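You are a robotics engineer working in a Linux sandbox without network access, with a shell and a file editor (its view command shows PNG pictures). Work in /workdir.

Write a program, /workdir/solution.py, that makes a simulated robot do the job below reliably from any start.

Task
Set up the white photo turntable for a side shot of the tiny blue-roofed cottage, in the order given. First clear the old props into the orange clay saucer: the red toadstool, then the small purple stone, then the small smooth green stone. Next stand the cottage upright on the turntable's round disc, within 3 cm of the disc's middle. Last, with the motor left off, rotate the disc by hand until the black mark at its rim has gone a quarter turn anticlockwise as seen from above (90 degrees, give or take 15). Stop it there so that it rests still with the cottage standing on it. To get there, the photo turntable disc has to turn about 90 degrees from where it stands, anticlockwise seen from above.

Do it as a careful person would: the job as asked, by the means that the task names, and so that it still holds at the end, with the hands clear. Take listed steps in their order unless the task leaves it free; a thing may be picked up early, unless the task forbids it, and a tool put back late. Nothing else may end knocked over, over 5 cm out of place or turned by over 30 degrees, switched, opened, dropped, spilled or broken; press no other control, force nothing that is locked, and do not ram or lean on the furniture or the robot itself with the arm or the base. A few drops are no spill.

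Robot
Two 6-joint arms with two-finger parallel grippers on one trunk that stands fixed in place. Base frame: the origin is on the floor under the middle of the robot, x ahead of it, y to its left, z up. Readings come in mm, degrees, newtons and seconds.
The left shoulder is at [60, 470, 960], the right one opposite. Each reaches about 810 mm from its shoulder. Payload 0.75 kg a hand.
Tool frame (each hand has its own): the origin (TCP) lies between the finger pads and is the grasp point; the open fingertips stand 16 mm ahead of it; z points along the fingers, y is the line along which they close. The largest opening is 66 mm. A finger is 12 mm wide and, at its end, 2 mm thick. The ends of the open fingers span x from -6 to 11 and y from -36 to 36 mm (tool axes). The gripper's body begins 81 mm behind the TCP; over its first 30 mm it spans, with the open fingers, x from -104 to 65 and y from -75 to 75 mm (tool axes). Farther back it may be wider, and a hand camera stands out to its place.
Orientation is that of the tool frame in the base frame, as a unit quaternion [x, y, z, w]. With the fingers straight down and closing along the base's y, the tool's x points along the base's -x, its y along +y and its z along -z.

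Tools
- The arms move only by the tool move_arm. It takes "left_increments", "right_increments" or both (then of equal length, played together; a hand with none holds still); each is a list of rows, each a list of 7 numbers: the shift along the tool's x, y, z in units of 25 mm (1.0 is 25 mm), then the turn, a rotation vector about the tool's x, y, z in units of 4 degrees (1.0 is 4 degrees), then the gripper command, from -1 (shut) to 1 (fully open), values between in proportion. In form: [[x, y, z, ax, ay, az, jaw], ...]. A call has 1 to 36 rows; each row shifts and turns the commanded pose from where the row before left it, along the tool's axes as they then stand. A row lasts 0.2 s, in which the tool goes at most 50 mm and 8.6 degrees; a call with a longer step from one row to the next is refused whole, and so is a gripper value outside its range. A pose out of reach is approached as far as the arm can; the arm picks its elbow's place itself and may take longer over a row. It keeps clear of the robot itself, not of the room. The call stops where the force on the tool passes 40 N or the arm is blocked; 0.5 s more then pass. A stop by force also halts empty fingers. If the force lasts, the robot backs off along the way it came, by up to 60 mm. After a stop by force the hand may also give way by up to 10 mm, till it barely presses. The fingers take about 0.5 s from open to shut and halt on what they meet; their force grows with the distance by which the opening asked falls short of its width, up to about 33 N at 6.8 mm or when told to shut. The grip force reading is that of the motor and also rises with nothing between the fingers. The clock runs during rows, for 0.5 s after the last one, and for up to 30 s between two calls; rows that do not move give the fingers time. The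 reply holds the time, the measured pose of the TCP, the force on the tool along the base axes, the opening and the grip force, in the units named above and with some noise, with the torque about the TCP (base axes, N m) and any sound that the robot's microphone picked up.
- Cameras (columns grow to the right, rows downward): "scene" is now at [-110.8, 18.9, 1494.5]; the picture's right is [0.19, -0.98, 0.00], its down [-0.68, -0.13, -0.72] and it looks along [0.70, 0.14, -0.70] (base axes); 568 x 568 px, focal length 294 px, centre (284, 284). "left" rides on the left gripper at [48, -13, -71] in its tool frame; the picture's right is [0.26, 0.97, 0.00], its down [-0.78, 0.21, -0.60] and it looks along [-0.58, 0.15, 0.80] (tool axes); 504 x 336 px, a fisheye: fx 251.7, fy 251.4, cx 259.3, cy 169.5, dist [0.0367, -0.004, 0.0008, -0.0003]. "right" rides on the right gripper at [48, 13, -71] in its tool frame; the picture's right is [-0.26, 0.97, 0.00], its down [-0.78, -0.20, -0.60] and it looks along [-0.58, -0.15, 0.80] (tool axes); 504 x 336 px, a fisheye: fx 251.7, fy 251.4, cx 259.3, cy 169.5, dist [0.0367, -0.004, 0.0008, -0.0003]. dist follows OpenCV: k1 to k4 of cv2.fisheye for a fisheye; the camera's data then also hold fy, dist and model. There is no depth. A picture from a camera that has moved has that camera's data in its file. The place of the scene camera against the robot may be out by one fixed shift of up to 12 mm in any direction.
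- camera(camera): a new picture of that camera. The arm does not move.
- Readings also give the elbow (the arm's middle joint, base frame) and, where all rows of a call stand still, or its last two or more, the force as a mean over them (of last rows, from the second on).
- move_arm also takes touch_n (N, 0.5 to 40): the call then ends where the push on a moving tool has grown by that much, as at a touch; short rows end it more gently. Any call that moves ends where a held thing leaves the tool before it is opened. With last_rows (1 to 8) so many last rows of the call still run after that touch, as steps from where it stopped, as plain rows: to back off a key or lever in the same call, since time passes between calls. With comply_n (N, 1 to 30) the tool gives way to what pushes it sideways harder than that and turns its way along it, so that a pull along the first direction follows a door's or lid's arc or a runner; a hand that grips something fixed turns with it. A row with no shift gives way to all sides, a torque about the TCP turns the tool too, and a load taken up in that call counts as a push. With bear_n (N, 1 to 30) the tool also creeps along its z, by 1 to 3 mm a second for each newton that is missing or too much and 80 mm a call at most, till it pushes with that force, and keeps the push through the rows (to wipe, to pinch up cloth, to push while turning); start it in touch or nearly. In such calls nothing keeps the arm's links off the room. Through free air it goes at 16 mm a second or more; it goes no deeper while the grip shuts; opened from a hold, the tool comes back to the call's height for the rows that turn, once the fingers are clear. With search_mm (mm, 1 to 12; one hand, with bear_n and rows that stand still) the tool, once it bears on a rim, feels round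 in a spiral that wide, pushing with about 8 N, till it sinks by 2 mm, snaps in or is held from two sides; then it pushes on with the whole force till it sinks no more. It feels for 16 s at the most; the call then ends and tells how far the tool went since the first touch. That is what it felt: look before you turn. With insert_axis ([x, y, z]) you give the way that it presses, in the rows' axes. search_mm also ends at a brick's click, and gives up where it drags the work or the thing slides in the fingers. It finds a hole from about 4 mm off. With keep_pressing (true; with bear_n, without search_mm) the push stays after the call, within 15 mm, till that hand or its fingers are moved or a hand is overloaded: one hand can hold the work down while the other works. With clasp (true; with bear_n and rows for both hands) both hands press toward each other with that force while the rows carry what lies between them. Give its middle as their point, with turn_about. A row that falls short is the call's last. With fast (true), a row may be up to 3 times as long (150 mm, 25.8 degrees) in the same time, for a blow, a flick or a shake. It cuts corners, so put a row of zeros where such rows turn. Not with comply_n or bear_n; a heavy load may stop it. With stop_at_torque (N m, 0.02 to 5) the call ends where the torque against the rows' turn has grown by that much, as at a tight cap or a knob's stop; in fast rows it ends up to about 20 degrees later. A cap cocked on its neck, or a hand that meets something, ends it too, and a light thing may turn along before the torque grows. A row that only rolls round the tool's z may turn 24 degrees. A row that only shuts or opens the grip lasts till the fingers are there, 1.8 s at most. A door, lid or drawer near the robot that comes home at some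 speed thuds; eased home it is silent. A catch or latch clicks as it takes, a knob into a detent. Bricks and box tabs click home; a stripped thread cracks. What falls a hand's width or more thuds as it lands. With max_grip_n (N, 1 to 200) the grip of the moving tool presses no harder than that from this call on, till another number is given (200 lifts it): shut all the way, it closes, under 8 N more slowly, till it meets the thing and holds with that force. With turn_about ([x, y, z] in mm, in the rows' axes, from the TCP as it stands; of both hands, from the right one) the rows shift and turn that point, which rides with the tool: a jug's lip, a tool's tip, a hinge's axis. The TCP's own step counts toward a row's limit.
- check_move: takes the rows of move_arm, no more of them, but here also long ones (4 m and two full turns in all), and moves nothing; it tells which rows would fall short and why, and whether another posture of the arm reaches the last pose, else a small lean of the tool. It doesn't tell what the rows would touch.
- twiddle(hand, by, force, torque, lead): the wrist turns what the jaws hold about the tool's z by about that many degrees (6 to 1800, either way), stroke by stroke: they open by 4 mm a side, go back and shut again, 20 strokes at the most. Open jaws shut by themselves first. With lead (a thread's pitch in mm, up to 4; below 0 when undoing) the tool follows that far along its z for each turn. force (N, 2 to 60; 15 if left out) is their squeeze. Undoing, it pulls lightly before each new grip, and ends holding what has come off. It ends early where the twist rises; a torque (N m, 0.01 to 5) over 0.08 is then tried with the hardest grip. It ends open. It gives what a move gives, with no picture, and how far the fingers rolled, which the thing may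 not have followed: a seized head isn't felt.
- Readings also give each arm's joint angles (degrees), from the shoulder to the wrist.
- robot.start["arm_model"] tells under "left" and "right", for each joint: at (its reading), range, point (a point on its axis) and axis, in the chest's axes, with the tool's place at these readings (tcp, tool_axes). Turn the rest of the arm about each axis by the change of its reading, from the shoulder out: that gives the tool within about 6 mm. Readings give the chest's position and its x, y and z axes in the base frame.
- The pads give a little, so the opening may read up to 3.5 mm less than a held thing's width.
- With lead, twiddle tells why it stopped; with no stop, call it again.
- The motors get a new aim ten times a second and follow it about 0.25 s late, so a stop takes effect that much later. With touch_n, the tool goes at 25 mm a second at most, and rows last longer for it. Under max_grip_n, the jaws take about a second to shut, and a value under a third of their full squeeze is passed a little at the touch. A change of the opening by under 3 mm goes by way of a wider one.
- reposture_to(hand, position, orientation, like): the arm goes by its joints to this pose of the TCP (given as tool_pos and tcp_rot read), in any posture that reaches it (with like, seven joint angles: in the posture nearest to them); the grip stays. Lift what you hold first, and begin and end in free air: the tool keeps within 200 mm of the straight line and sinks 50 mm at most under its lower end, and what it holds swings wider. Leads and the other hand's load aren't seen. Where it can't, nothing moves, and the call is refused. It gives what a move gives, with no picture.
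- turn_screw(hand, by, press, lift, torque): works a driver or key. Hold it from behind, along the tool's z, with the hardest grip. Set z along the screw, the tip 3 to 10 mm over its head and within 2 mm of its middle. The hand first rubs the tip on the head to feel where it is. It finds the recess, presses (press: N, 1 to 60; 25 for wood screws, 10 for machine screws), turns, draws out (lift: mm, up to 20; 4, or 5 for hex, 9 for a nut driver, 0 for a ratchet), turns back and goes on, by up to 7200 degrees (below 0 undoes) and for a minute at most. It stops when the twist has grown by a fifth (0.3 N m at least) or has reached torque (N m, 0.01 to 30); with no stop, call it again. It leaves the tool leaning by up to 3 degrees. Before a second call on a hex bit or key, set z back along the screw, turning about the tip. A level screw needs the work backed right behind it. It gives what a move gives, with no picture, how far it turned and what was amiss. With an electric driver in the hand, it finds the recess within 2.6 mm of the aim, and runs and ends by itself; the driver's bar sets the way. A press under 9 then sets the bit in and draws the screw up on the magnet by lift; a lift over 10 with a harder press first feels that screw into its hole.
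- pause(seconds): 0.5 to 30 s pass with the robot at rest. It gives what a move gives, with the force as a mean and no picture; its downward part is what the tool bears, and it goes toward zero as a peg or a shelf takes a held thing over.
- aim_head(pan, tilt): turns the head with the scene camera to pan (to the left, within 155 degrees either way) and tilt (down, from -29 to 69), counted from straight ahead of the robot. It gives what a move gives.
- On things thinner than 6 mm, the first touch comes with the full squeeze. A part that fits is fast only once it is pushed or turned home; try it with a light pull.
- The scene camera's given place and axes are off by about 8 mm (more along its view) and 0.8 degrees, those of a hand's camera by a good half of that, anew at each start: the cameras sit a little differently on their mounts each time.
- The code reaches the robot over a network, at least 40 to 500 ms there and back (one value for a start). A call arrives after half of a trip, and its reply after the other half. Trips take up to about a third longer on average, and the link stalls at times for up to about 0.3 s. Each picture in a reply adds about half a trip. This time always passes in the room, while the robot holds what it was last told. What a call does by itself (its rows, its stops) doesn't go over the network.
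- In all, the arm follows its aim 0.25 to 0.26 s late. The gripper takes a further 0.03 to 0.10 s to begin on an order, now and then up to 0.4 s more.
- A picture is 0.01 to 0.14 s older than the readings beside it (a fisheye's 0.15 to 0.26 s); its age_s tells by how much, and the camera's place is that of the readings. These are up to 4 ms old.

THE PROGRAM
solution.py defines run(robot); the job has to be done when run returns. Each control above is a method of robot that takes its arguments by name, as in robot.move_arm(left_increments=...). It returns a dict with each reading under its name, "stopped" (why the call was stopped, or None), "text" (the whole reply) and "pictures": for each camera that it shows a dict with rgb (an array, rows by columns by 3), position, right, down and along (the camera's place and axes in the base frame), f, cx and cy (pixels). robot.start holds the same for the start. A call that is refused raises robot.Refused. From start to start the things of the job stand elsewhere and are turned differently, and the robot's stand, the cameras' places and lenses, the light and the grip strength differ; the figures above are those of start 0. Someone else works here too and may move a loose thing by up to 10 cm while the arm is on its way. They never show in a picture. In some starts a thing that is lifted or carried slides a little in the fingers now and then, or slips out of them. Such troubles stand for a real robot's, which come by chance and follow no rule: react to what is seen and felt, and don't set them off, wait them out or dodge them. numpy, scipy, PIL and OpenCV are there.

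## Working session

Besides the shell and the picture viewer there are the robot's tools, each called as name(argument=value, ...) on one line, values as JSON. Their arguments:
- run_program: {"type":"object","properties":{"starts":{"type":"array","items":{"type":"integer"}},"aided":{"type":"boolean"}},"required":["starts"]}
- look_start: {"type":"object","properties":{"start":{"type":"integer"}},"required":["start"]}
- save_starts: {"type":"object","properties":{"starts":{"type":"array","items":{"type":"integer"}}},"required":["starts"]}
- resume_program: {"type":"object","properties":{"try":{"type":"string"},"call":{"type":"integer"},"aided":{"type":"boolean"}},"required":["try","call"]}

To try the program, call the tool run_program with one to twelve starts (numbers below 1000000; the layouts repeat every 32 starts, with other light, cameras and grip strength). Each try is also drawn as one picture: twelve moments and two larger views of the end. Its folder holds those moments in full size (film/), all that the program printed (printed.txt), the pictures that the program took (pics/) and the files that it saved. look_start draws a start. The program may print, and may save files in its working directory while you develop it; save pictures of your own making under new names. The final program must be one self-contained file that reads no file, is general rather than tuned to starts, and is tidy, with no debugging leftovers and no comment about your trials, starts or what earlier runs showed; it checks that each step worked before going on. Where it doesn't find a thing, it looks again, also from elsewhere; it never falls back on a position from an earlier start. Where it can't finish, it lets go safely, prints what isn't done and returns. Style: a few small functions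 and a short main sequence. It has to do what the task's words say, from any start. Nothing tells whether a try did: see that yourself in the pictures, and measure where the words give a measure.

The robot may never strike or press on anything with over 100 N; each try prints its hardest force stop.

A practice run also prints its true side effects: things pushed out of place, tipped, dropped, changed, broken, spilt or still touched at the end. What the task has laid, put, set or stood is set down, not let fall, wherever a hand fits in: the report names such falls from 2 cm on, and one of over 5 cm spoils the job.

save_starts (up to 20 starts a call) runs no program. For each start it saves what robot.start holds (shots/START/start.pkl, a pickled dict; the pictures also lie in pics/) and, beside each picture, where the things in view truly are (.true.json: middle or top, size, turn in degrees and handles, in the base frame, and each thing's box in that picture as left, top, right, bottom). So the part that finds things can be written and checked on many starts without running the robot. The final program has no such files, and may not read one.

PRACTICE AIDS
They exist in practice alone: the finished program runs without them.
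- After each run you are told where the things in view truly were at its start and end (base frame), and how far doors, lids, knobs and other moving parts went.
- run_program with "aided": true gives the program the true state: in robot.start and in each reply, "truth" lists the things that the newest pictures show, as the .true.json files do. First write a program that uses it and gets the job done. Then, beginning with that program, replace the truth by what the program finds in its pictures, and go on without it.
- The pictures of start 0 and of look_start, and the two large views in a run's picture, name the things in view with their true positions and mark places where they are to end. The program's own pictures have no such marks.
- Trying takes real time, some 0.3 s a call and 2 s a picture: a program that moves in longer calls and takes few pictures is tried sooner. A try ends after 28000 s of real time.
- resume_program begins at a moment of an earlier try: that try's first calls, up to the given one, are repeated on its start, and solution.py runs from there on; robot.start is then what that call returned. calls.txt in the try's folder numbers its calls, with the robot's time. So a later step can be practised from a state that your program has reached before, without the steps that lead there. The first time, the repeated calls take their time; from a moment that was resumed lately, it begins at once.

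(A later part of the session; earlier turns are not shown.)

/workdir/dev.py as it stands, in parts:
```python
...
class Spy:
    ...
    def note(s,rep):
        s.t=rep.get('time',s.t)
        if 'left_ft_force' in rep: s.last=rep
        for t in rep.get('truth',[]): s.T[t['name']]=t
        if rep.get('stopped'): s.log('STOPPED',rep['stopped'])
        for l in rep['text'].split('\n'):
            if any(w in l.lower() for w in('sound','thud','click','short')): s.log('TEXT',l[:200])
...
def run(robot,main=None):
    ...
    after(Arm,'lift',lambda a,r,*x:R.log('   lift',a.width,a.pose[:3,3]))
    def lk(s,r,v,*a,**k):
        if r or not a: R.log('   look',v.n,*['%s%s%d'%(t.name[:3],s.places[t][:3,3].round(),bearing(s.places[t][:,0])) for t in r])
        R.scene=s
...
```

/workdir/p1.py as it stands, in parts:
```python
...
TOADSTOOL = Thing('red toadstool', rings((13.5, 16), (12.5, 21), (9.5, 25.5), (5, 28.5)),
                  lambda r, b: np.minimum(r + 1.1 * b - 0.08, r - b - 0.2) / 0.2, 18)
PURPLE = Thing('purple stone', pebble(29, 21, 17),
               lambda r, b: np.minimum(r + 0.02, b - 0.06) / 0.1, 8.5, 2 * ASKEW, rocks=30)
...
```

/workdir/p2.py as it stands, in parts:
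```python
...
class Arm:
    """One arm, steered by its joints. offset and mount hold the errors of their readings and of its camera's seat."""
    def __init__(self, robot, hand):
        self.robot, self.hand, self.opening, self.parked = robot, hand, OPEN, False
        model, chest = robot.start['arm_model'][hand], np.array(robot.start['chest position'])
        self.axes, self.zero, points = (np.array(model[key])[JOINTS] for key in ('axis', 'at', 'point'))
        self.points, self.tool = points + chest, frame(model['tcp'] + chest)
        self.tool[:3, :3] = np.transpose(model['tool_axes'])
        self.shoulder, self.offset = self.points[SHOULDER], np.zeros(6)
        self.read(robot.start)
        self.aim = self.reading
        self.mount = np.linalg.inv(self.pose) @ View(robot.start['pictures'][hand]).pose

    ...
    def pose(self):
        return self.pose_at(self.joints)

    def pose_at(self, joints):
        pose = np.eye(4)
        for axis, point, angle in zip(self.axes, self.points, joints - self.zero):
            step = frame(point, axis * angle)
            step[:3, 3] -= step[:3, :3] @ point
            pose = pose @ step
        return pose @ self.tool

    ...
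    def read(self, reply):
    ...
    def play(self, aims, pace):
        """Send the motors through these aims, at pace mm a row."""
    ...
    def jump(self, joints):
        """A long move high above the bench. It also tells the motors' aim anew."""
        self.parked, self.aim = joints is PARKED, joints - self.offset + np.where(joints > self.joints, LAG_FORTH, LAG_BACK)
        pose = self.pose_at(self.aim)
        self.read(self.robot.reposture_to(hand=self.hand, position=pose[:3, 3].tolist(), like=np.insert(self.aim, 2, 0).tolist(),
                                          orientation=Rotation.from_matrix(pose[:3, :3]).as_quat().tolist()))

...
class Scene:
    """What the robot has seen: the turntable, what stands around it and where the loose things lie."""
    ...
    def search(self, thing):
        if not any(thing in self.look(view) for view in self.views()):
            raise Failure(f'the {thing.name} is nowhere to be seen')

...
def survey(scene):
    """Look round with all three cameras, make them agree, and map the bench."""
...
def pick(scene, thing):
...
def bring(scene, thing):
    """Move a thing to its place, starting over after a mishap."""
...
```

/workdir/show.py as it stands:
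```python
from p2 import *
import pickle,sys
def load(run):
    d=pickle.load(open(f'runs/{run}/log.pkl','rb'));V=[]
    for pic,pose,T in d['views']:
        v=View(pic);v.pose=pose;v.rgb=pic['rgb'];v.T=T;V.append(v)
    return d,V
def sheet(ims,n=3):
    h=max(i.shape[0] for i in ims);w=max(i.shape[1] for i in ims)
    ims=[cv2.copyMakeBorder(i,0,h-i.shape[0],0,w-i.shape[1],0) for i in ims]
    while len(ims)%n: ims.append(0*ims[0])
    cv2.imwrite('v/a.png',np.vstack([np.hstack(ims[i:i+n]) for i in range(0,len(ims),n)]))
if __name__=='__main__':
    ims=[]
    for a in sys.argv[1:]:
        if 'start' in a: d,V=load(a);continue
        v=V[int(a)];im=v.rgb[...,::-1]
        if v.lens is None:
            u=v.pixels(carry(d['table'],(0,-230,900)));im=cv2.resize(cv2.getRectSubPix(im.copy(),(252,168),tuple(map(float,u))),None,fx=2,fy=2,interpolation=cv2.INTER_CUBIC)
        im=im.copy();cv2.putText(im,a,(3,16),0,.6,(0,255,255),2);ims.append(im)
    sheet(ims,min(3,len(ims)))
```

```bash
cd /workdir && cut -c1-170 runs/010_start87/dev.txt | head -85 | grep -v "grip 56"
```

```text
    5       TRUE clay toadstool [512.0, 301.0, 1002.0] -84.0 0
    5       TRUE clay saucer [492.0, 10.0, 889.0] 42.0 0
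    5       TRUE tumbled amethyst [567.0, 286.0, 997.0] 42.0 0
    5       TRUE tumbled jade [495.0, -150.0, 889.0] -113.0 0
    5       TRUE tiny cottage [683.0, -83.0, 898.0] 22.0 0
    5       TRUE photo turntable disc [590.0, 270.0, 982.0] 0.0 None
   54    look 3 red[511. 303. 988.]0 pur[566. 289. 988.]46
   54    look 4 cot[686. -80. 880.]30
   54    look 5 gre[ 497. -143.  880.]67
   54    look 6 sau[491.  14. 880.]0
   54    look 14 sau[491.  13. 880.]0 cot[686. -78. 880.]2 red[509. 302. 988.]0 pur[569. 288. 988.]43 gre[ 496. -147.  880.]86
   54    look 15 sau[491.  13. 880.]0 cot[686. -78. 880.]2 red[509. 303. 988.]0 pur[569. 288. 988.]43 gre[ 496. -147.  880.]86
   54    plan red toadstool 0.4 left 345 [20, 0] 20 [508.   8. 884.]
   77    look 16 red[511. 303. 988.]0 pur[566. 289. 988.]46
   86    lower left err [-0.  -0.2 -0.3] [-0.3  0.5 -0. ] lag [-0.3 -0.6  0.2  0.4 -0.5 -0.4] F [5.7, -2.5, 6.9]
   88    grip 0 24.8 18.2 [ 513.   303.  1008.9]
   92    lift 24.8 [ 495.9  308.9 1065.9]
   92    plan red toadstool 0.2 left 345 [20, 0] 20 [508.   8. 884.]
   97       TRUE clay toadstool [492.0, 21.0, 959.0] -115.0 0
   97       TRUE tumbled amethyst [567.0, 286.0, 997.0] 41.0 0
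   97       TRUE photo turntable disc [590.0, 270.0, 982.0] -0.2 None
   97    look 17 sau[490.  13. 880.]0 cot[687. -78. 880.]0 pur[567. 287. 988.]-146 gre[ 496. -148.  880.]75
  106    lower left err [ 1.5 -0.1 -0.4] [-0.2 -0.2  0.1] lag [ 0.2 -0.5 -1.3 -0.1  1.4  0.1] F [2.9, -2.3, 3.3]
  108    grip 36 35.8 0.8 [510.7   6.8 902.3]
  112 STOPPED stopped in row 4 (left hand): the force on the tool passed its limit at 40 N (the readings are from after the stop); the commanded pose is now the measured 
  112 Trying again: the left arm stopped: stopped in row 4 (left hand): the force on the tool passed its limit at 40 N (the readings are from after the stop); the command
  113    grip 46 46.6 0.0 [503.2  11.6 936.8]
  119       TRUE clay toadstool [510.0, 8.0, 898.0] -112.0 0
  119       TRUE clay saucer [495.0, 12.0, 889.0] 45.0 0
  119    look 18 sau[494.  15. 880.]0 cot[685. -78. 880.]0 red[510.  10. 884.]0 pur[567. 288. 988.]-152 gre[ 496. -147.  880.]87
  119    look 19 sau[494.  15. 880.]0 cot[686. -78. 880.]2 red[510.  10. 884.]0 pur[568. 288. 988.]-152 gre[ 496. -147.  880.]86
  119    plan purple stone 0.2 left 180 [10, 0] 10 [485.  30. 884.]
  130    look 20 pur[567. 289. 988.]47
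  130    plan purple stone 0.4 left 0 [10, 0] 10 [485.  30. 884.]
  135    look 21 pur[567. 290. 988.]49
  144    lower left err [-0.3 -1.  -0.2] [-0.3 -0.   0.1] lag [-0.3 -2.1 -0.2  0.2  0.1 -0.2] F [31.5, -14.6, 10.1]
  146    grip 0 18.9 17.8 [ 568.1  289.9 1005.9]
  150    lift 18.9 [ 554.2  285.6 1064.6]
  150    plan purple stone 0.0 left 0 [10, 0] 10 [485.  30. 884.]
  155       TRUE tumbled amethyst [474.0, 39.0, 951.0] -56.0 1
  155    look 22 sau[496.  15. 880.]0 cot[686. -78. 880.]0 red[512.  10. 884.]0 gre[ 496. -148.  880.]92
  164    lower left err [ 1.  -0.2  1.5] [-0.3 -0.3 -0.1] lag [ 0.2 -0.3 -0.9  0.   1.   0.1] F [25.9, -25.1, 12.3]
  166    grip 30 30.1 0.1 [489.1  29.4 901.6]
  170    lift 30.1 [478.1  39.8 943.7]
  173       TRUE clay toadstool [508.0, 8.0, 898.0] -111.0 0
  173       TRUE clay saucer [494.0, 12.0, 889.0] 46.0 0
  173       TRUE tumbled amethyst [486.0, 28.0, 893.0] -54.0 0
  173    look 23 sau[494.  14. 880.]0 cot[687. -82. 880.]24 red[509.  10. 884.]0 pur[488.  30. 884.]130
  180    look 24 sau[493.  15. 880.]0 cot[684. -78. 880.]-178 red[506.  15. 884.]0 pur[489.  31. 884.]-58 gre[ 496. -147.  880.]87
  180    plan green stone 0.6 right 0 [10, 0] 20 [484.  -1. 884.]
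  190    look 25 sau[495.  14. 880.]0 red[508.  10. 884.]0 pur[487.  33. 884.]117 gre[ 496. -147.  880.]63
  190    plan green stone 0.7 right 15 [10, 0] 20 [484.   0. 884.]
  195    look 26 sau[495.  15. 880.]0 cot[694. -72. 880.]-162 pur[487.  35. 884.]114 gre[ 496. -147.  880.]63
  204    lower right err [ 1.3 -1.2 -0.4] [-0.4  0.4  0.3] lag [ 0.5 -0.8  0.5  0.2 -0.3 -0.2] F [16.1, 7.8, 11.9]
  206    grip 0 23.8 17.9 [ 498.5 -146.   897.5]
  210    lift 23.8 [ 500.3 -156.9  950.1]
  210    plan green stone 0.4 right 15 [10, 0] 20 [483.   1. 884.]
  214       TRUE tumbled jade [471.0, -18.0, 951.0] -133.0 13
  214    look 27 sau[489.  17. 880.]0 red[505.  16. 884.]0 pur[489.  31. 884.]-58
  223    lower right err [ 1.1 -0.6  1.4] [ 0.   0.3 -0.1] lag [ 0.4 -0.6  0.  -0.2 -0.3  0.4] F [9.3, 9.1, 7.9]
  225    grip 35 34.9 0.1 [479.7   2.2 901.6]
  229    lift 34.9 [466.3 -10.5 952.1]
  232       TRUE clay toadstool [507.0, 12.0, 898.0] -113.0 0
  232       TRUE clay saucer [491.0, 15.0, 889.0] 44.0 0
  232       TRUE tumbled amethyst [483.0, 31.0, 893.0] -55.0 0
  232       TRUE tumbled jade [478.0, 5.0, 893.0] -132.0 0
  232    look 28 sau[491.  16. 880.]0 red[507.  14. 884.]0 pur[485.  35. 884.]-49 gre[478.   8. 884.]40
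  238    look 29 sau[490.  18. 880.]0 cot[687. -78. 880.]0 pur[486.  35. 884.]164 gre[479.   8. 884.]61
  238    plan cottage 158.9 right 0 [50, 15] 47 [432. -46. 880.]
  238 Trying again: there is no room to handle the cottage
  238    look 30 sau[490.  18. 880.]0 cot[686. -78. 880.]2 pur[486.  35. 884.]164 gre[479.   8. 884.]61
  238    plan cottage 158.9 right 0 [50, 15] 47 [432. -46. 880.]
  238 Trying again: there is no room to handle the cottage
  238    look 31 sau[490.  18. 880.]0 cot[686. -78. 880.]-1 pur[486.  35. 884.]164 gre[479.   8. 884.]61
  238    plan cottage 158.9 right 0 [50, 15] 47 [432. -46. 880.]
  238 Trying again: there is no room to handle the cottage
  238    look 32 sau[490.  18. 880.]0 cot[686. -78. 880.]2 pur[486.  35. 884.]164 gre[479.   8. 884.]61
  238    plan cottage 158.9 right 0 [50, 15] 47 [432. -46. 880.]
  238 Trying again: there is no room to handle the cottage
  238    look 33 sau[490.  18. 880.]0 cot[685. -77. 880.]177 pur[486.  35. 884.]164 gre[479.   8. 884.]61
  238    plan cottage 158.9 right 180 [50, 15] 47 [432. -46. 880.]
  238 Trying again: there is no room to handle the cottage
  238    look 34 sau[490.  18. 880.]0 cot[686. -78. 880.]2 pur[486.  35. 884.]164 gre[479.   8. 884.]61
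```

```bash
cd /workdir && cut -c1-170 runs/010_start95/dev.txt | grep -v "grip 56" | head -90; tail -12 runs/010_start68/dev.txt | cut -c1-300; tail -3 runs/010_start68/calls.txt | cut -c1-400
```

```text
    5       TRUE clay toadstool [670.0, 135.0, 1002.0] -1.0 0
    5       TRUE clay saucer [450.0, -90.0, 889.0] 84.0 0
    5       TRUE tumbled amethyst [627.0, 191.0, 997.0] -152.0 0
    5       TRUE tumbled jade [484.0, -251.0, 889.0] -62.0 0
    5       TRUE tiny cottage [632.0, -213.0, 898.0] -175.0 0
    5       TRUE photo turntable disc [590.0, 170.0, 982.0] -0.0 None
   55    look 3 red[660. 136. 988.]0 pur[621. 192. 988.]20
   55    look 4 cot[ 627. -214.  880.]19 gre[ 476. -248.  880.]109
   55    look 6 sau[442. -86. 880.]0
   55    look 14 sau[442. -87. 880.]0 cot[ 626. -208.  880.]1 red[661. 137. 988.]0 pur[622. 192. 988.]20 gre[ 477. -248.  880.]113
   55    look 15 sau[442. -88. 880.]0 cot[ 625. -208.  880.]178 red[661. 137. 988.]0 pur[622. 193. 988.]159 gre[ 478. -248.  880.]114
   55    plan red toadstool 1.6 left 330 [40, 0] 40 [458. -97. 884.]
   79    look 16 cot[ 629. -218.  880.]8 red[665. 136. 988.]0 pur[622. 192. 988.]30
   89    lower left err [-1.2 -0.3  0.5] [ 0.2  0.7 -0. ] lag [ 0.1 -1.1 -1.4 -0.1  0.5  0.1] F [-19.7, 9.6, -8.0]
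   92    grip 0 22.6 18.2 [ 663.5  134.9 1023.4]
   96    lift 20.6 [ 633.3  154.8 1074.1]
   96    plan red toadstool 0.8 left 330 [40, 0] 40 [458. -97. 884.]
  101       TRUE clay toadstool [432.0, -81.0, 930.0] 0.0 11
  101    look 17 pur[622. 192. 988.]20 gre[ 478. -249.  880.]113
  103       TRUE clay toadstool [432.0, -80.0, 930.0] 0.0 11
  103    look 18 sau[443. -88. 880.]0
  113    lower left err [ 3.6 -2.2 15.4] [ 1.4 -2.9 -0.6] lag [-0.   2.   0.5  1.6  1.1 -0.6] F [9.9, -19.6, 22.5]
  115    grip 31 31.3 0.8 [460.3 -96.5 901.6]
  119    lift 31.2 [426.8 -76.5 947. ]
  122       TRUE clay toadstool [466.0, -95.0, 898.0] 5.0 0
  122       TRUE clay saucer [450.0, -91.0, 889.0] 84.0 0
  122    look 19 sau[443. -89. 880.]0 red[460. -94. 884.]0
  128    look 20 sau[442. -88. 880.]0 cot[ 627. -213.  880.]-4 red[460. -92. 884.]0 pur[622. 193. 988.]18 gre[ 478. -248.  880.]114
  128    plan purple stone 1.2 left 345 [25, 0] 25 [433. -73. 884.]
  139    look 21 pur[624. 192. 988.]-153
  151    lower left err [-1.9  2.5 15.2] [ 0.9 -1.5 -0.9] lag [ 0.3  4.  -8.2  0.1  4.1 -1.4] F [-5.2, 5.8, 3.8]
  153    grip 0 21.1 17.6 [ 620.3  192.1 1013.6]
  158    lift 21.1 [ 583.2  195.  1063. ]
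  158    plan purple stone 0.7 left 345 [25, 0] 25 [433. -73. 884.]
  162       TRUE tumbled amethyst [433.0, -52.0, 945.0] 126.0 2
  162       TRUE photo turntable disc [590.0, 170.0, 982.0] 4.7 None
  162    look 22 sau[442. -87. 880.]0 cot[ 627. -213.  880.]-4 red[459. -93. 884.]0 gre[ 478. -248.  880.]114
  172    lower left err [ 1.9 -1.5  6.2] [-0.2 -0.7 -0.2] lag [ 0.1 -0.3  0.9 -0.3  0.1  0. ] F [17.8, -21.7, 14.7]
  174    grip 32 31.9 0.1 [434.5 -72.  906.6]
  179    lift 31.9 [426.4 -47.1 952.9]
  181       TRUE clay saucer [449.0, -91.0, 889.0] 84.0 0
  181       TRUE tumbled amethyst [441.0, -75.0, 893.0] 123.0 0
  181    look 23 sau[443. -88. 880.]0 red[460. -94. 884.]0 pur[436. -76. 884.]125
  188    look 24 sau[442. -88. 880.]0 red[461. -92. 884.]0 pur[438. -73. 884.]147 gre[ 478. -248.  880.]114
  188    plan green stone 0.5 right 345 [10, 0] 10 [ 430. -102.  884.]
  198    look 25 sau[443. -87. 880.]0 cot[ 629. -206.  880.]5 pur[434. -70. 884.]-61 gre[ 478. -247.  880.]117
  208    lower right err [-0.1  0.2 -0.7] [-0.6  0.2 -0.1] lag [ 0.1 -0.7  0.3  0.2 -0.4 -0.4] F [8.3, 2.4, 7.7]
  210    grip 0 23.8 19.4 [ 477.9 -244.1  897.1]
  214    lift 23.8 [ 482.3 -253.2  954.3]
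  214    plan green stone 0.2 right 345 [10, 0] 10 [ 434. -102.  884.]
  218       TRUE tumbled jade [432.0, -114.0, 953.0] -121.0 2
  218    look 26 sau[441. -88. 880.]0 red[458. -89. 884.]0 pur[438. -73. 884.]147
  226    lower right err [0.1 1.8 1.1] [-0.1  0.2  0. ] lag [-0.1 -0.6  0.3 -0.1 -0.2 -0.1] F [11.5, 11.8, 10.3]
  228    grip 35 34.9 0.3 [ 433.6 -100.2  900.9]
  232    lift 34.8 [ 428.  -106.3  955.1]
  234       TRUE clay toadstool [466.0, -99.0, 898.0] 5.0 0
  234       TRUE clay saucer [450.0, -96.0, 889.0] 86.0 0
  234       TRUE tumbled amethyst [441.0, -79.0, 893.0] 125.0 0
  234       TRUE tumbled jade [440.0, -108.0, 893.0] -120.0 0
  234    look 27 sau[443. -91. 880.]0 red[460. -94. 884.]0 pur[436. -73. 884.]130 gre[ 433. -103.  884.]72
  241    look 28 sau[442. -93. 880.]0 red[458. -95. 884.]0 pur[437. -77. 884.]-53 gre[ 433. -105.  884.]59
  247    look 29
  251    look 30 cot[ 628. -216.  880.]20 red[459. -97. 884.]0
  251    plan cottage 12.6 right 90 [-20, -15] 25 [ 428. -183.  880.]
  270    look 31 cot[ 626. -208.  880.]4
  270    plan cottage 11.9 right 90 [0, -15] 15 [ 428. -183.  880.]
  282    look 32 cot[ 626. -207.  880.]3
  292    lower right err [-0.4  0.8  4.4] [-0.5  0.1  0.1] lag [ 0.  -1.1 -0.3  0.1 -0.4  0.1] F [-14.3, -7.7, -2.7]
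  294    grip 0 37.4 19.3 [ 625.1 -201.7  906. ]
  297 STOPPED stopped in row 7 (right hand): the held thing left the tool; the commanded pose is now the measured one
  297 Trying again: the right arm stopped: stopped in row 7 (right hand): the held thing left the tool; the commanded pose is now the measured one
  299    grip 38 37.9 0.1 [ 625.7 -201.4  942.5]
  304       TRUE tiny cottage [640.0, -244.0, 895.0] -165.0 81
  304    look 33 sau[442. -93. 880.]0 red[458. -95. 884.]0 pur[438. -77. 884.]135 gre[ 433. -105.  884.]61
  310    look 34
  314    look 35 red[459. -97. 884.]0
  318    look 36
  322    look 37 sau[441. -91. 880.]0 red[459. -96. 884.]0 pur[435. -78. 884.]-55 gre[ 432. -107.  884.]63
  326    look 38 sau[442. -91. 880.]0 red[460. -96. 884.]0 pur[435. -78. 884.]127 gre[ 432. -106.  884.]70
  331    look 39 sau[441. -92. 880.]0 red[459. -96. 884.]0 pur[435. -77. 884.]128 gre[ 432. -105.  884.]68
  340    look 40 sau[442. -94. 880.]0 red[458. -95. 884.]0 pur[435. -75. 884.]-45 gre[ 432. -104.  884.]69
  345    look 41 sau[443. -93. 880.]0 cot[ 636. -253.  880.]18 red[458. -94. 884.]0 pur[434. -74. 884.]134 gre[ 433. -104.  884.]59
  345    plan cottage 13.5 right 270 [35, 15] 33 [ 428. -183.  880.]
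  345    ways [63. 68. 73. 76.]
  363    look 42
  363 Trying again: the cottage is not where it was
  365    grip 67 66.0 0.0 [ 606.  -230.9  963.7]
  370    look 43 sau[442. -93. 880.]0 red[460. -93. 884.]0 pur[437. -77. 884.]-53 gre[ 433. -105.  884.]59
  376    look 44
  380    look 45 red[460. -97. 884.]0
              ~~~~~~~~~~~~~~~~~~~~~~~^^^^^^^^^^^^^^^^^^^^^^^^^^^^^^^^^^^^^^^^^^^^^^^^^^^^^^^^^^^^^^^^^^^^^^^^^^^^^^^^^^^^^^^^
                                      orientation=Rotation.from_matrix(pose[:3, :3]).as_quat().tolist()))
                                      ^^^^^^^^^^^^^^^^^^^^^^^^^^^^^^^^^^^^^^^^^^^^^^^^^^^^^^^^^^^^^^^^^^
  File "solution.py", line 23, in f
    rep=getattr(s.r,n)(**k);s.note(rep)
           ~~~~~~~~~~~~^^
Refused: it found no way there; nothing moved

29 39.8 s reposture_to
30 41.1 s pause
31 41.3 s camera
```

```bash
cd /workdir && python show.py 010_start95 15 16 21 31 32 33 010_start87 15 26 29 && ls runs/010_start95 runs/010_start95/film; cat runs/010_start68/calls.txt | tail -12
```

```text
runs/010_start95:
calls.txt
dev.txt
film
film.png
log.pkl
pics
printed.txt
solution.py

runs/010_start95/film:
00_0s.png
01_29s.png
02_69s.png
03_101s.png
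04_137s.png
05_188s.png
06_297s.png
07_391s.png
08_488s.png
09_553s.png
10_645s.png
11_741s.png
20 25.1 s camera
21 27.9 s reposture_to
22 29.1 s pause
23 29.5 s camera
24 32.4 s reposture_to
25 33.8 s move_arm
26 36.2 s reposture_to
27 37.5 s pause
28 37.8 s camera
29 39.8 s reposture_to
30 41.1 s pause
31 41.3 s camera
```

View /workdir/v/a.png

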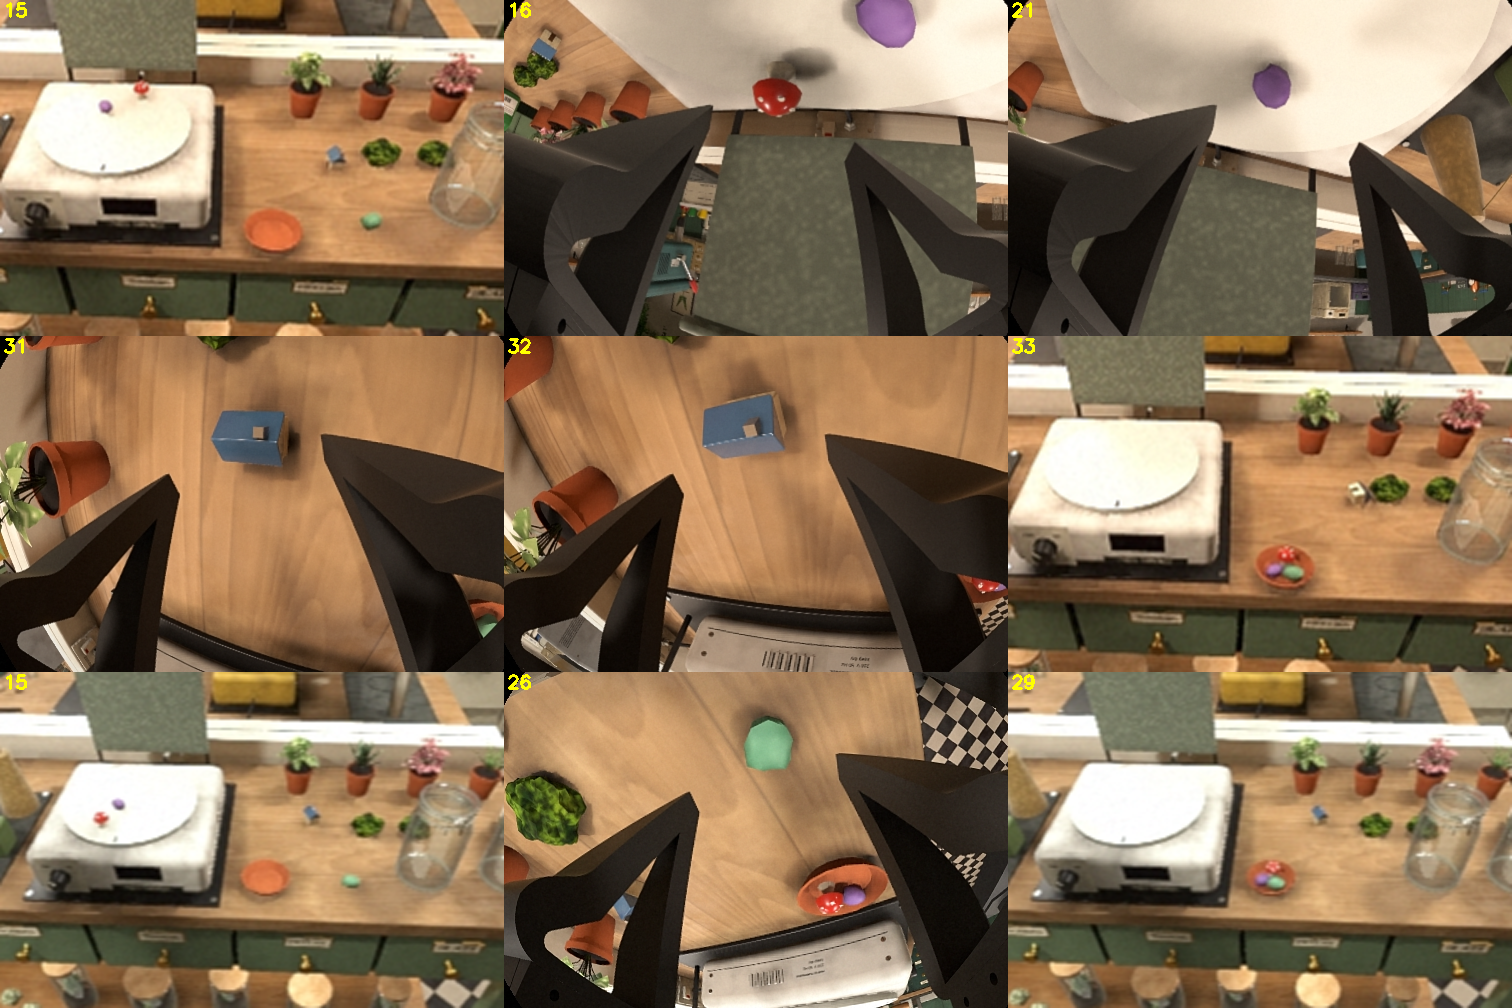

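```bash
cd /workdir && cat > solution.py <<'E'
import sys; sys.path.insert(0,'/workdir')
from p2 import *
np.set_printoptions(precision=2,suppress=True,linewidth=200)
def run(robot):
    f=open('dev.txt','w')
    a=Arm(robot,'left')
    print(robot.start['arm_model']['left'],file=f)
    last={}
    old=a.read
    def rd(rep):
        last.update(rep)
        if rep['stopped'] or 'short' in rep['text']: print('   !!',rep['stopped'],[l for l in rep['text'].split('\n') if 'short' in l],file=f)
        try: old(rep)
        except Failure: pass
    a.read=rd
    def show(tag): print('%-8s'%tag,'aim',a.aim[1:5],'lag',(a.aim-a.reading)[[1,2,4]],'raw',np.array(last['left_joint angles'])[[1,3,5]],'z %.1f'%a.pose[2,3],'F',np.round(last['left_ft_force']),'t',last['time'],file=f,flush=True)
    for bend in 45,27,18:
        q=np.array([20.,90-35-bend/2-11.3,bend+11.3,0,80,0])
        a.jump(q);show('jump%d'%bend)
        for d in 1,1,1,0,0,0,-1,-1,-1,0,0,0:
            a.play([a.aim+np.array([0,0,d,0,0,0])]*(1 if d else 5),6);show('step%d'%d)
    for d in 1,1,1,-1,-1,-1:
        a.aim=a.aim+np.array([0,0,d,0,0,0]);pose=a.pose_at(a.aim)
        a.read(robot.reposture_to(hand='left',position=pose[:3,3].tolist(),like=np.insert(a.aim,2,0).tolist(),orientation=Rotation.from_matrix(pose[:3,:3]).as_quat().tolist()));show('rep%d'%d)
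    a.play([a.aim]*10,6);show('still')
E
```

```text
(no output)
```

run_program(starts=[95], aided=true)

```text
start 95: the program ran to its end; ended at 68 s after 46 calls; force stops 0; side effects: none; picture: runs/011_start95/film.png
truly, at the start (base frame, mm): clay toadstool middle [670.0, 135.0, 1002.0], turned -1.0 degrees; clay saucer middle [450.0, -90.0, 889.0], turned 84.0 degrees; tumbled amethyst middle [627.0, 191.0, 997.0], turned -152.0 degrees; tumbled jade middle [484.0, -251.0, 889.0], turned -62.0 degrees; tiny cottage middle [632.0, -213.0, 898.0], turned -175.0 degrees; turntable disc top [590.0, 170.0, 988.0], turned -90.0 degrees; photo turntable disc middle [590.0, 170.0, 982.0], turned to -0.0 degrees (shut 0.0, open 360.0); twine reel crank middle [540.0, 630.0, 1045.0], turned to -0.0 degrees (shut 0.0, open 360.0); photo turntable switch middle [427.0, 270.0, 932.0], turned to 0.0 degrees (shut 0.0, open 90.0); clip jar clip middle [474.0, -410.0, 1047.0], turned to 0.0 degrees (shut 0.0, open 150.0); clip jar lid middle [530.0, -410.0, 1052.0], turned to -0.0 degrees (shut 0.0, open 220.0); fern leaf middle [470.0, 750.0, 881.0], turned -180.0 degrees
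truly, at the end (base frame, mm): clay toadstool middle [670.0, 135.0, 1002.0], turned -1.0 degrees; clay saucer middle [450.0, -90.0, 889.0], turned 84.0 degrees; tumbled amethyst middle [627.0, 191.0, 997.0], turned -152.0 degrees; tumbled jade middle [484.0, -251.0, 889.0], turned -62.0 degrees; tiny cottage middle [632.0, -213.0, 898.0], turned -175.0 degrees; turntable disc top [590.0, 170.0, 988.0], turned -90.0 degrees; photo turntable disc middle [590.0, 170.0, 982.0], turned to -0.0 degrees (shut 0.0, open 360.0); photo turntable switch middle [427.0, 270.0, 932.0], turned to 0.0 degrees (shut 0.0, open 90.0); photo turntable outlet rocker middle [891.0, 140.0, 920.0], turned to 7.0 degrees (shut -7.0, open 7.0); clip jar clip middle [474.0, -410.0, 1047.0], turned to 0.0 degrees (shut 0.0, open 150.0); twine reel crank middle [540.0, 630.0, 1045.0], turned to -0.0 degrees (shut 0.0, open 360.0); clip jar lid middle [530.0, -410.0, 1052.0], turned to -0.0 degrees (shut 0.0, open 220.0); bobbins drawer middle [538.0, 392.0, 736.0], slid to 0.0 (shut 0.0, open 270.0); tampers drawer middle [539.0, 109.0, 736.0], slid to 0.0 (shut 0.0, open 270.0)
truly, parts that move: photo turntable disc turns from 0 (shut) to 360 (open) degrees: -0 at the start, -0 to -0 on the way, -0 at the end; twine reel crank turns from 0 (shut) to 360 (open) degrees: -0 at the start, -0 to -0 on the way, -0 at the end; photo turntable switch turns from 0 (shut) to 90 (open) degrees: 0 at the start, 0 to 0 on the way, 0 at the end; clip jar clip turns from 0 (shut) to 150 (open) degrees: 0 at the start, 0 to 0 on the way, 0 at the end; clip jar lid turns from 0 (shut) to 220 (open) degrees: -0 at the start, -0 to -0 on the way, -0 at the end; bobbins drawer slides from 0 (shut) to 270 (open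) mm: 0 at the start, 0 to 0 on the way, 0 at the end; photo turntable outlet rocker turns from -7 (shut) to 7 (open) degrees: 7 at the start, 7 to 7 on the way, 7 at the end; tampers drawer slides from 0 (shut) to 270 (open) mm: 0 at the start, 0 to 0 on the way, 0 at the end
```

```bash
cd /workdir && cat runs/011_start95/dev.txt | cut -c1-900
```

```text
{'at': [0.11, -18.84, 0.0, 88.84, -0.15, 110.27, 0.13], 'range': [[-175.0, 175.0], [-104.0, 70.0], [0.0, 0.0], [2.0, 178.0], [-175.0, 175.0], [-105.0, 126.0], [-175.0, 175.0]], 'point': [[60.0, 470.0, -48.1], [60.0, 470.0, 0.0], [60.0, 470.0, 0.0], [19.5, 470.1, 303.2], [207.4, 469.7, 371.6], [301.4, 469.5, 405.7], [300.9, 469.8, 301.0]], 'axis': [[0.0, 0.0, -1.0], [0.002, 1.0, 0.0], [0.0, 0.0, 0.0], [0.002, 1.0, 0.0], [-0.9397, 0.0018, -0.342], [0.0011, 1.0, 0.0024], [0.0047, -0.0024, 1.0]], 'slides': [False, False, False, False, False, False, False], 'tcp': [300.5, 470.0, 206.0], 'tool_axes': [[-1.0, -0.0021, 0.0039], [-0.002, 1.0, 0.0024], [-0.0039, 0.0024, -1.0]]}
jump45   aim [20.95 55.55  0.1  79.85] lag [ 0.02 -1.27 -0.22] raw [21.  56.7 80.2] z 1097.6 F [-20.   6. -10.] t 1.6
step1    aim [20.95 56.55  0.1  79.85] lag [-0.42  0.13 -0.13] raw [21.3 56.6 79.8] z 1096.2 F [-5.  3.  0.] t 2.8
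step1    aim [20.95 57.55  0.1  79.85] lag [-0.38  0.18 -0.06] raw [21.3 57.4 79.9] z 1090.6 F [ 4. -0.  5.] t 4.0
step1    aim [20.95 58.55  0.1  79.85] lag [-0.31 -0.2   0.06] raw [21.4 58.6 80. ] z 1082.6 F [5. 0. 8.] t 5.2
step0    aim [20.95 58.55  0.1  79.85] lag [-0.42 -0.12 -0.03] raw [21.4 58.7 79.9] z 1081.9 F [ 4. -1.  7.] t 7.0
step0    aim [20.95 58.55  0.1  79.85] lag [-0.41 -0.25 -0.03] raw [21.4 58.7 79.9] z 1081.2 F [ 3. -1.  5.] t 8.8
step0    aim [20.95 58.55  0.1  79.85] lag [-0.47 -0.23 -0.1 ] raw [21.4 58.8 79.9] z 1080.7 F [ 1. -1.  5.] t 10.6
step-1   aim [20.95 57.55  0.1  79.85] lag [-0.43 -0.7  -0.18] raw [21.4 58.2 80.1] z 1084.3 F [-16.   5.  -8.] t 11.9
step-1   aim [20.95 56.55  0.1  79.85] lag [-0.47 -0.4  -0.27] raw [21.4 56.9 80.1] z 1092.1 F [-7.  3. -3.] t 13.2
step-1   aim [20.95 55.55  0.1  79.85] lag [-0.47 -0.97 -0.08] raw [21.4 56.5 79.9] z 1095.1 F [-19.   6. -10.] t 14.4
step0    aim [20.95 55.55  0.1  79.85] lag [-0.47 -0.81 -0.04] raw [21.5 56.3 79.9] z 1096.3 F [-17.   6.  -9.] t 16.2
step0    aim [20.95 55.55  0.1  79.85] lag [-0.46 -0.79  0.05] raw [21.5 56.2 79.9] z 1096.6 F [-15.   6.  -8.] t 18.0
step0    aim [20.95 55.55  0.1  79.85] lag [-0.58 -0.52 -0.1 ] raw [21.5 56.1 79.9] z 1097.0 F [-13.   4.  -7.] t 19.8
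jump27   aim [29.95 37.55 -0.15 80.1 ] lag [-0.1  -1.14  0.12] raw [30.1 38.6 80. ] z 1127.9 F [-26.   9. -15.] t 21.1
step1    aim [29.95 38.55 -0.15 80.1 ] lag [-0.4   0.08 -0.01] raw [30.5 38.3 80.2] z 1126.0 F [ 4. -2.  8.] t 22.3
step1    aim [29.95 39.55 -0.15 80.1 ] lag [-0.48 -0.4   0.1 ] raw [30.5 39.8 80.1] z 1115.6 F [-0.  1.  4.] t 23.5
step1    aim [29.95 40.55 -0.15 80.1 ] lag [-0.76  0.14 -0.17] raw [30.6 40.7 80.1] z 1109.2 F [ 8. -3.  9.] t 24.7
step0    aim [29.95 40.55 -0.15 80.1 ] lag [-0.78  0.07 -0.19] raw [30.6 40.7 80.1] z 1108.5 F [ 7. -3.  7.] t 26.4
step0    aim [29.95 40.55 -0.15 80.1 ] lag [-0.65 -0.31  0.07] raw [30.6 40.8 80. ] z 1107.8 F [ 4. -2.  5.] t 28.2
step0    aim [29.95 40.55 -0.15 80.1 ] lag [-0.73 -0.21 -0.05] raw [30.6 40.9 80. ] z 1107.4 F [ 4. -1.  4.] t 30.0
step-1   aim [29.95 39.55 -0.15 80.1 ] lag [-0.68 -1.04 -0.05] raw [30.6 40.6 80.1] z 1109.0 F [-17.   8. -10.] t 31.3
step-1   aim [29.95 38.55 -0.15 80.1 ] lag [-0.63 -0.52 -0.35] raw [30.7 38.8 80.6] z 1119.1 F [-17.   7.  -8.] t 32.5
step-1   aim [29.95 37.55 -0.15 80.1 ] lag [-0.89 -0.06 -0.51] raw [30.7 37.8 80.4] z 1125.9 F [-6.  2. -1.] t 33.7
step0    aim [29.95 37.55 -0.15 80.1 ] lag [-0.9  -0.05 -0.4 ] raw [30.8 37.8 80.3] z 1126.0 F [-4.  2.  0.] t 35.5
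step0    aim [29.95 37.55 -0.15 80.1 ] lag [-0.94 -0.01 -0.4 ] raw [30.8 37.8 80.3] z 1125.9 F [-5.  1. -1.] t 37.4
step0    aim [29.95 37.55 -0.15 80.1 ] lag [-0.77 -0.4  -0.07] raw [30.8 37.8 80.3] z 1125.6 F [-4.  2. -1.] t 39.2
jump18   aim [34.45 28.55  0.1  79.85] lag [-0.45 -0.52 -0.37] raw [34.8 29.3 80. ] z 1141.6 F [-26.  10. -17.] t 40.5
step1    aim [34.45 29.55  0.1  79.85] lag [-1.02 -0.43  0.23] raw [35.4 30.2 79.5] z 1130.6 F [15. -4. 10.] t 41.6
step1    aim [34.45 30.55  0.1  79.85] lag [-0.93 -0.61  0.24] raw [35.4 31.1 79.6] z 1123.6 F [13. -4.  9.] t 42.9
step1    aim [34.45 31.55  0.1  79.85] lag [-1.07 -0.3   0.22] raw [35.5 31.9 79.5] z 1117.5 F [10. -4.  7.] t 44.1
step0    aim [34.45 31.55  0.1  79.85] lag [-0.92 -0.64  0.42] raw [35.5 32.  79.6] z 1117.1 F [ 8. -3.  6.] t 45.9
step0    aim [34.45 31.55  0.1  79.85] lag [-0.86 -0.83  0.55] raw [35.5 32.  79.6] z 1116.7 F [ 7. -3.  5.] t 47.7
step0    aim [34.45 31.55  0.1  79.85] lag [-1.   -0.61  0.35] raw [35.5 32.1 79.6] z 1116.4 F [ 5. -1.  2.] t 49.5
step-1   aim [34.45 30.55  0.1  79.85] lag [-0.96  0.27 -0.73] raw [35.4 30.3 80.6] z 1127.3 F [-21.   7. -12.] t 50.7
step-1   aim [34.45 29.55  0.1  79.85] lag [-1.03 -0.01 -0.67] raw [35.5 29.5 80.5] z 1131.6 F [-10.   4.  -5.] t 51.8
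step-1   aim [34.45 28.55  0.1  79.85] lag [-1.17 -0.8   0.16] raw [35.5 29.5 79.6] z 1133.1 F [-6.  2. -5.] t 53.1
step0    aim [34.45 28.55  0.1  79.85] lag [-1.05 -0.98  0.33] raw [35.5 29.5 79.6] z 1133.5 F [-11.   3.  -7.] t 54.9
step0    aim [34.45 28.55  0.1  79.85] lag [-1.08 -0.84  0.22] raw [35.5 29.4 79.6] z 1133.9 F [-8.  3. -6.] t 56.8
step0    aim [34.45 28.55  0.1  79.85] lag [-0.94 -1.09  0.42] raw [35.5 29.4 79.6] z 1134.2 F [-6.  3. -5.] t 58.7
rep1     aim [34.45 29.55  0.1  79.85] lag [-0.9  -0.42 -0.13] raw [35.5 29.7 80.2] z 1131.2 F [-21.   8. -13.] t 59.7
rep1     aim [34.45 30.55  0.1  79.85] lag [-1.02 -0.47  0.19] raw [35.7 30.6 79.9] z 1123.5 F [ 8. -3.  6.] t 60.6
rep1     aim [34.45 31.55  0.1  79.85] lag [-1.16 -0.7   0.23] raw [35.8 31.9 79.9] z 1113.8 F [18. -7. 11.] t 61.6
rep-1    aim [34.45 30.55  0.1  79.85] lag [-1.35 -0.35 -0.22] raw [35.7 31.2 79.9] z 1120.0 F [-20.   7. -13.] t 62.6
rep-1    aim [34.45 29.55  0.1  79.85] lag [-0.89 -0.39 -0.17] raw [35.5 29.6 80.2] z 1131.4 F [-23.   9. -14.] t 63.6
rep-1    aim [34.45 28.55  0.1  79.85] lag [-1.13 -0.71  0.2 ] raw [35.6 29.2 79.6] z 1134.3 F [16. -6. 11.] t 64.6
still    aim [34.45 28.55  0.1  79.85] lag [-1.12 -0.94  0.42] raw [35.6 29.4 79.5] z 1133.3 F [15. -5. 10.] t 67.4
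```

```bash
cd /workdir && python - <<'E'
s=open('dev.py').read()
s=s.replace("    def lk(s,r,v","""    tf=open('trace.txt','w');oldread=Arm.read
    def rd(a,rep):
        try: return oldread(a,rep)
        finally:
            if hasattr(a,'aim'):
                raw=np.array(rep[a.hand+'_joint angles'])[[0,1,3,4,5,6]]
                print('%5.1f'%rep['time'],a.hand[0],'aim',a.aim,'lag',a.aim-a.reading,'raw',raw[[1,2]],'p',a.pose[:3,3],'F',np.round(rep[a.hand+'_ft_force']).astype(int),'w',a.width,file=tf,flush=True)
    Arm.read=rd
    def lk(s,r,v""")
open('dev.py','w').write(s)
E
cat > solution.py <<'E'
import sys; sys.path.insert(0,'/workdir')
import dev
from p2 import *
def main(robot):
    scene=Scene(robot);survey(scene)
    print([a.offset for a in scene.arms])
    bring(scene,TOADSTOOL)
    scene.search(PURPLE);pick(scene,PURPLE)
def run(robot): dev.run(robot,main)
E
```

```text
(no output)
```

run_program(starts=[95], aided=true)

```text
start 95: the program ran to its end; ended at 162 s after 88 calls; force stops 0; side effects: amethyst is still touched; picture: runs/012_start95/film.png
truly, at the start (base frame, mm): clay toadstool middle [670.0, 135.0, 1002.0], turned -1.0 degrees; clay saucer middle [450.0, -90.0, 889.0], turned 84.0 degrees; tumbled amethyst middle [627.0, 191.0, 997.0], turned -152.0 degrees; tumbled jade middle [484.0, -251.0, 889.0], turned -62.0 degrees; tiny cottage middle [632.0, -213.0, 898.0], turned -175.0 degrees; turntable disc top [590.0, 170.0, 988.0], turned -90.0 degrees; photo turntable disc middle [590.0, 170.0, 982.0], turned to -0.0 degrees (shut 0.0, open 360.0); twine reel crank middle [540.0, 630.0, 1045.0], turned to -0.0 degrees (shut 0.0, open 360.0); photo turntable switch middle [427.0, 270.0,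 932.0], turned to 0.0 degrees (shut 0.0, open 90.0); clip jar clip middle [474.0, -410.0, 1047.0], turned to 0.0 degrees (shut 0.0, open 150.0); clip jar lid middle [530.0, -410.0, 1052.0], turned to -0.0 degrees (shut 0.0, open 220.0); fern leaf middle [470.0, 750.0, 881.0], turned -180.0 degrees
truly, at the end (base frame, mm): clay toadstool middle [466.0, -94.0, 898.0], turned 5.0 degrees; clay saucer middle [450.0, -90.0, 889.0], turned 84.0 degrees; tumbled amethyst middle [598.0, 183.0, 1049.0], turned -150.0 degrees; tumbled jade middle [484.0, -251.0, 889.0], turned -62.0 degrees; tiny cottage middle [632.0, -213.0, 898.0], turned -175.0 degrees; turntable disc top [590.0, 170.0, 988.0], turned -84.0 degrees; photo turntable disc middle [590.0, 170.0, 982.0], turned to 6.3 degrees (shut 0.0, open 360.0); photo turntable switch middle [427.0, 270.0, 932.0], turned to 0.0 degrees (shut 0.0, open 90.0); clip jar clip middle [474.0, -570.0, 1047.0], turned to 0.0 degrees (shut 0.0, open 150.0); clip jar lid middle [530.0, -570.0, 1052.0], turned to -0.0 degrees (shut 0.0, open 220.0); clip jar clip middle [474.0, -410.0, 1047.0], turned to 0.0 degrees (shut 0.0, open 150.0); tampers drawer middle [539.0, 109.0, 736.0], slid to 0.0 (shut 0.0, open 270.0); clip jar lid middle [530.0, -410.0, 1052.0], turned to -0.0 degrees (shut 0.0, open 220.0); bobbins drawer middle [538.0, 392.0, 736.0], slid to 0.0 (shut 0.0, open 270.0); clip jar middle [530.0, -570.0, 962.0], turned -90.0 degrees; small spray bottle trigger middle [639.0, -630.0, 1060.0], turned to -0.0 degrees (shut 0.0, open 20.0)
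truly, parts that move: photo turntable disc turns from 0 (shut) to 360 (open) degrees: -0 at the start, -0 to 6.3 on the way, 6.3 at the end; twine reel crank turns from 0 (shut) to 360 (open) degrees: -0 at the start, -0 to -0 on the way, -0 at the end; photo turntable switch turns from 0 (shut) to 90 (open) degrees: 0 at the start, 0 to 0 on the way, 0 at the end; clip jar clip turns from 0 (shut) to 150 (open) degrees: 0 at the start, 0 to 0 on the way, 0 at the end; clip jar lid turns from 0 (shut) to 220 (open) degrees: -0 at the start, -0 to -0 on the way, -0 at the end; clip jar lid turns from 0 (shut) to 220 (open) degrees: -0 at the start, -0 to -0 on the way, -0 at the end; clip jar lid turns from 0 (shut) to 220 (open) degrees: -0 at the start, -0 to -0 on the way, -0 at the end; small spray bottle trigger turns from 0 (shut) to 20 (open) degrees: -0 at the start, -0 to -0 on the way, -0 at the end
[array([ 0.8, -0.4,  0.8, -1.6,  0.9,  0.3]), array([-0.9, -0.2,  0.3,  3.6,  1.5, -2.2])]
```

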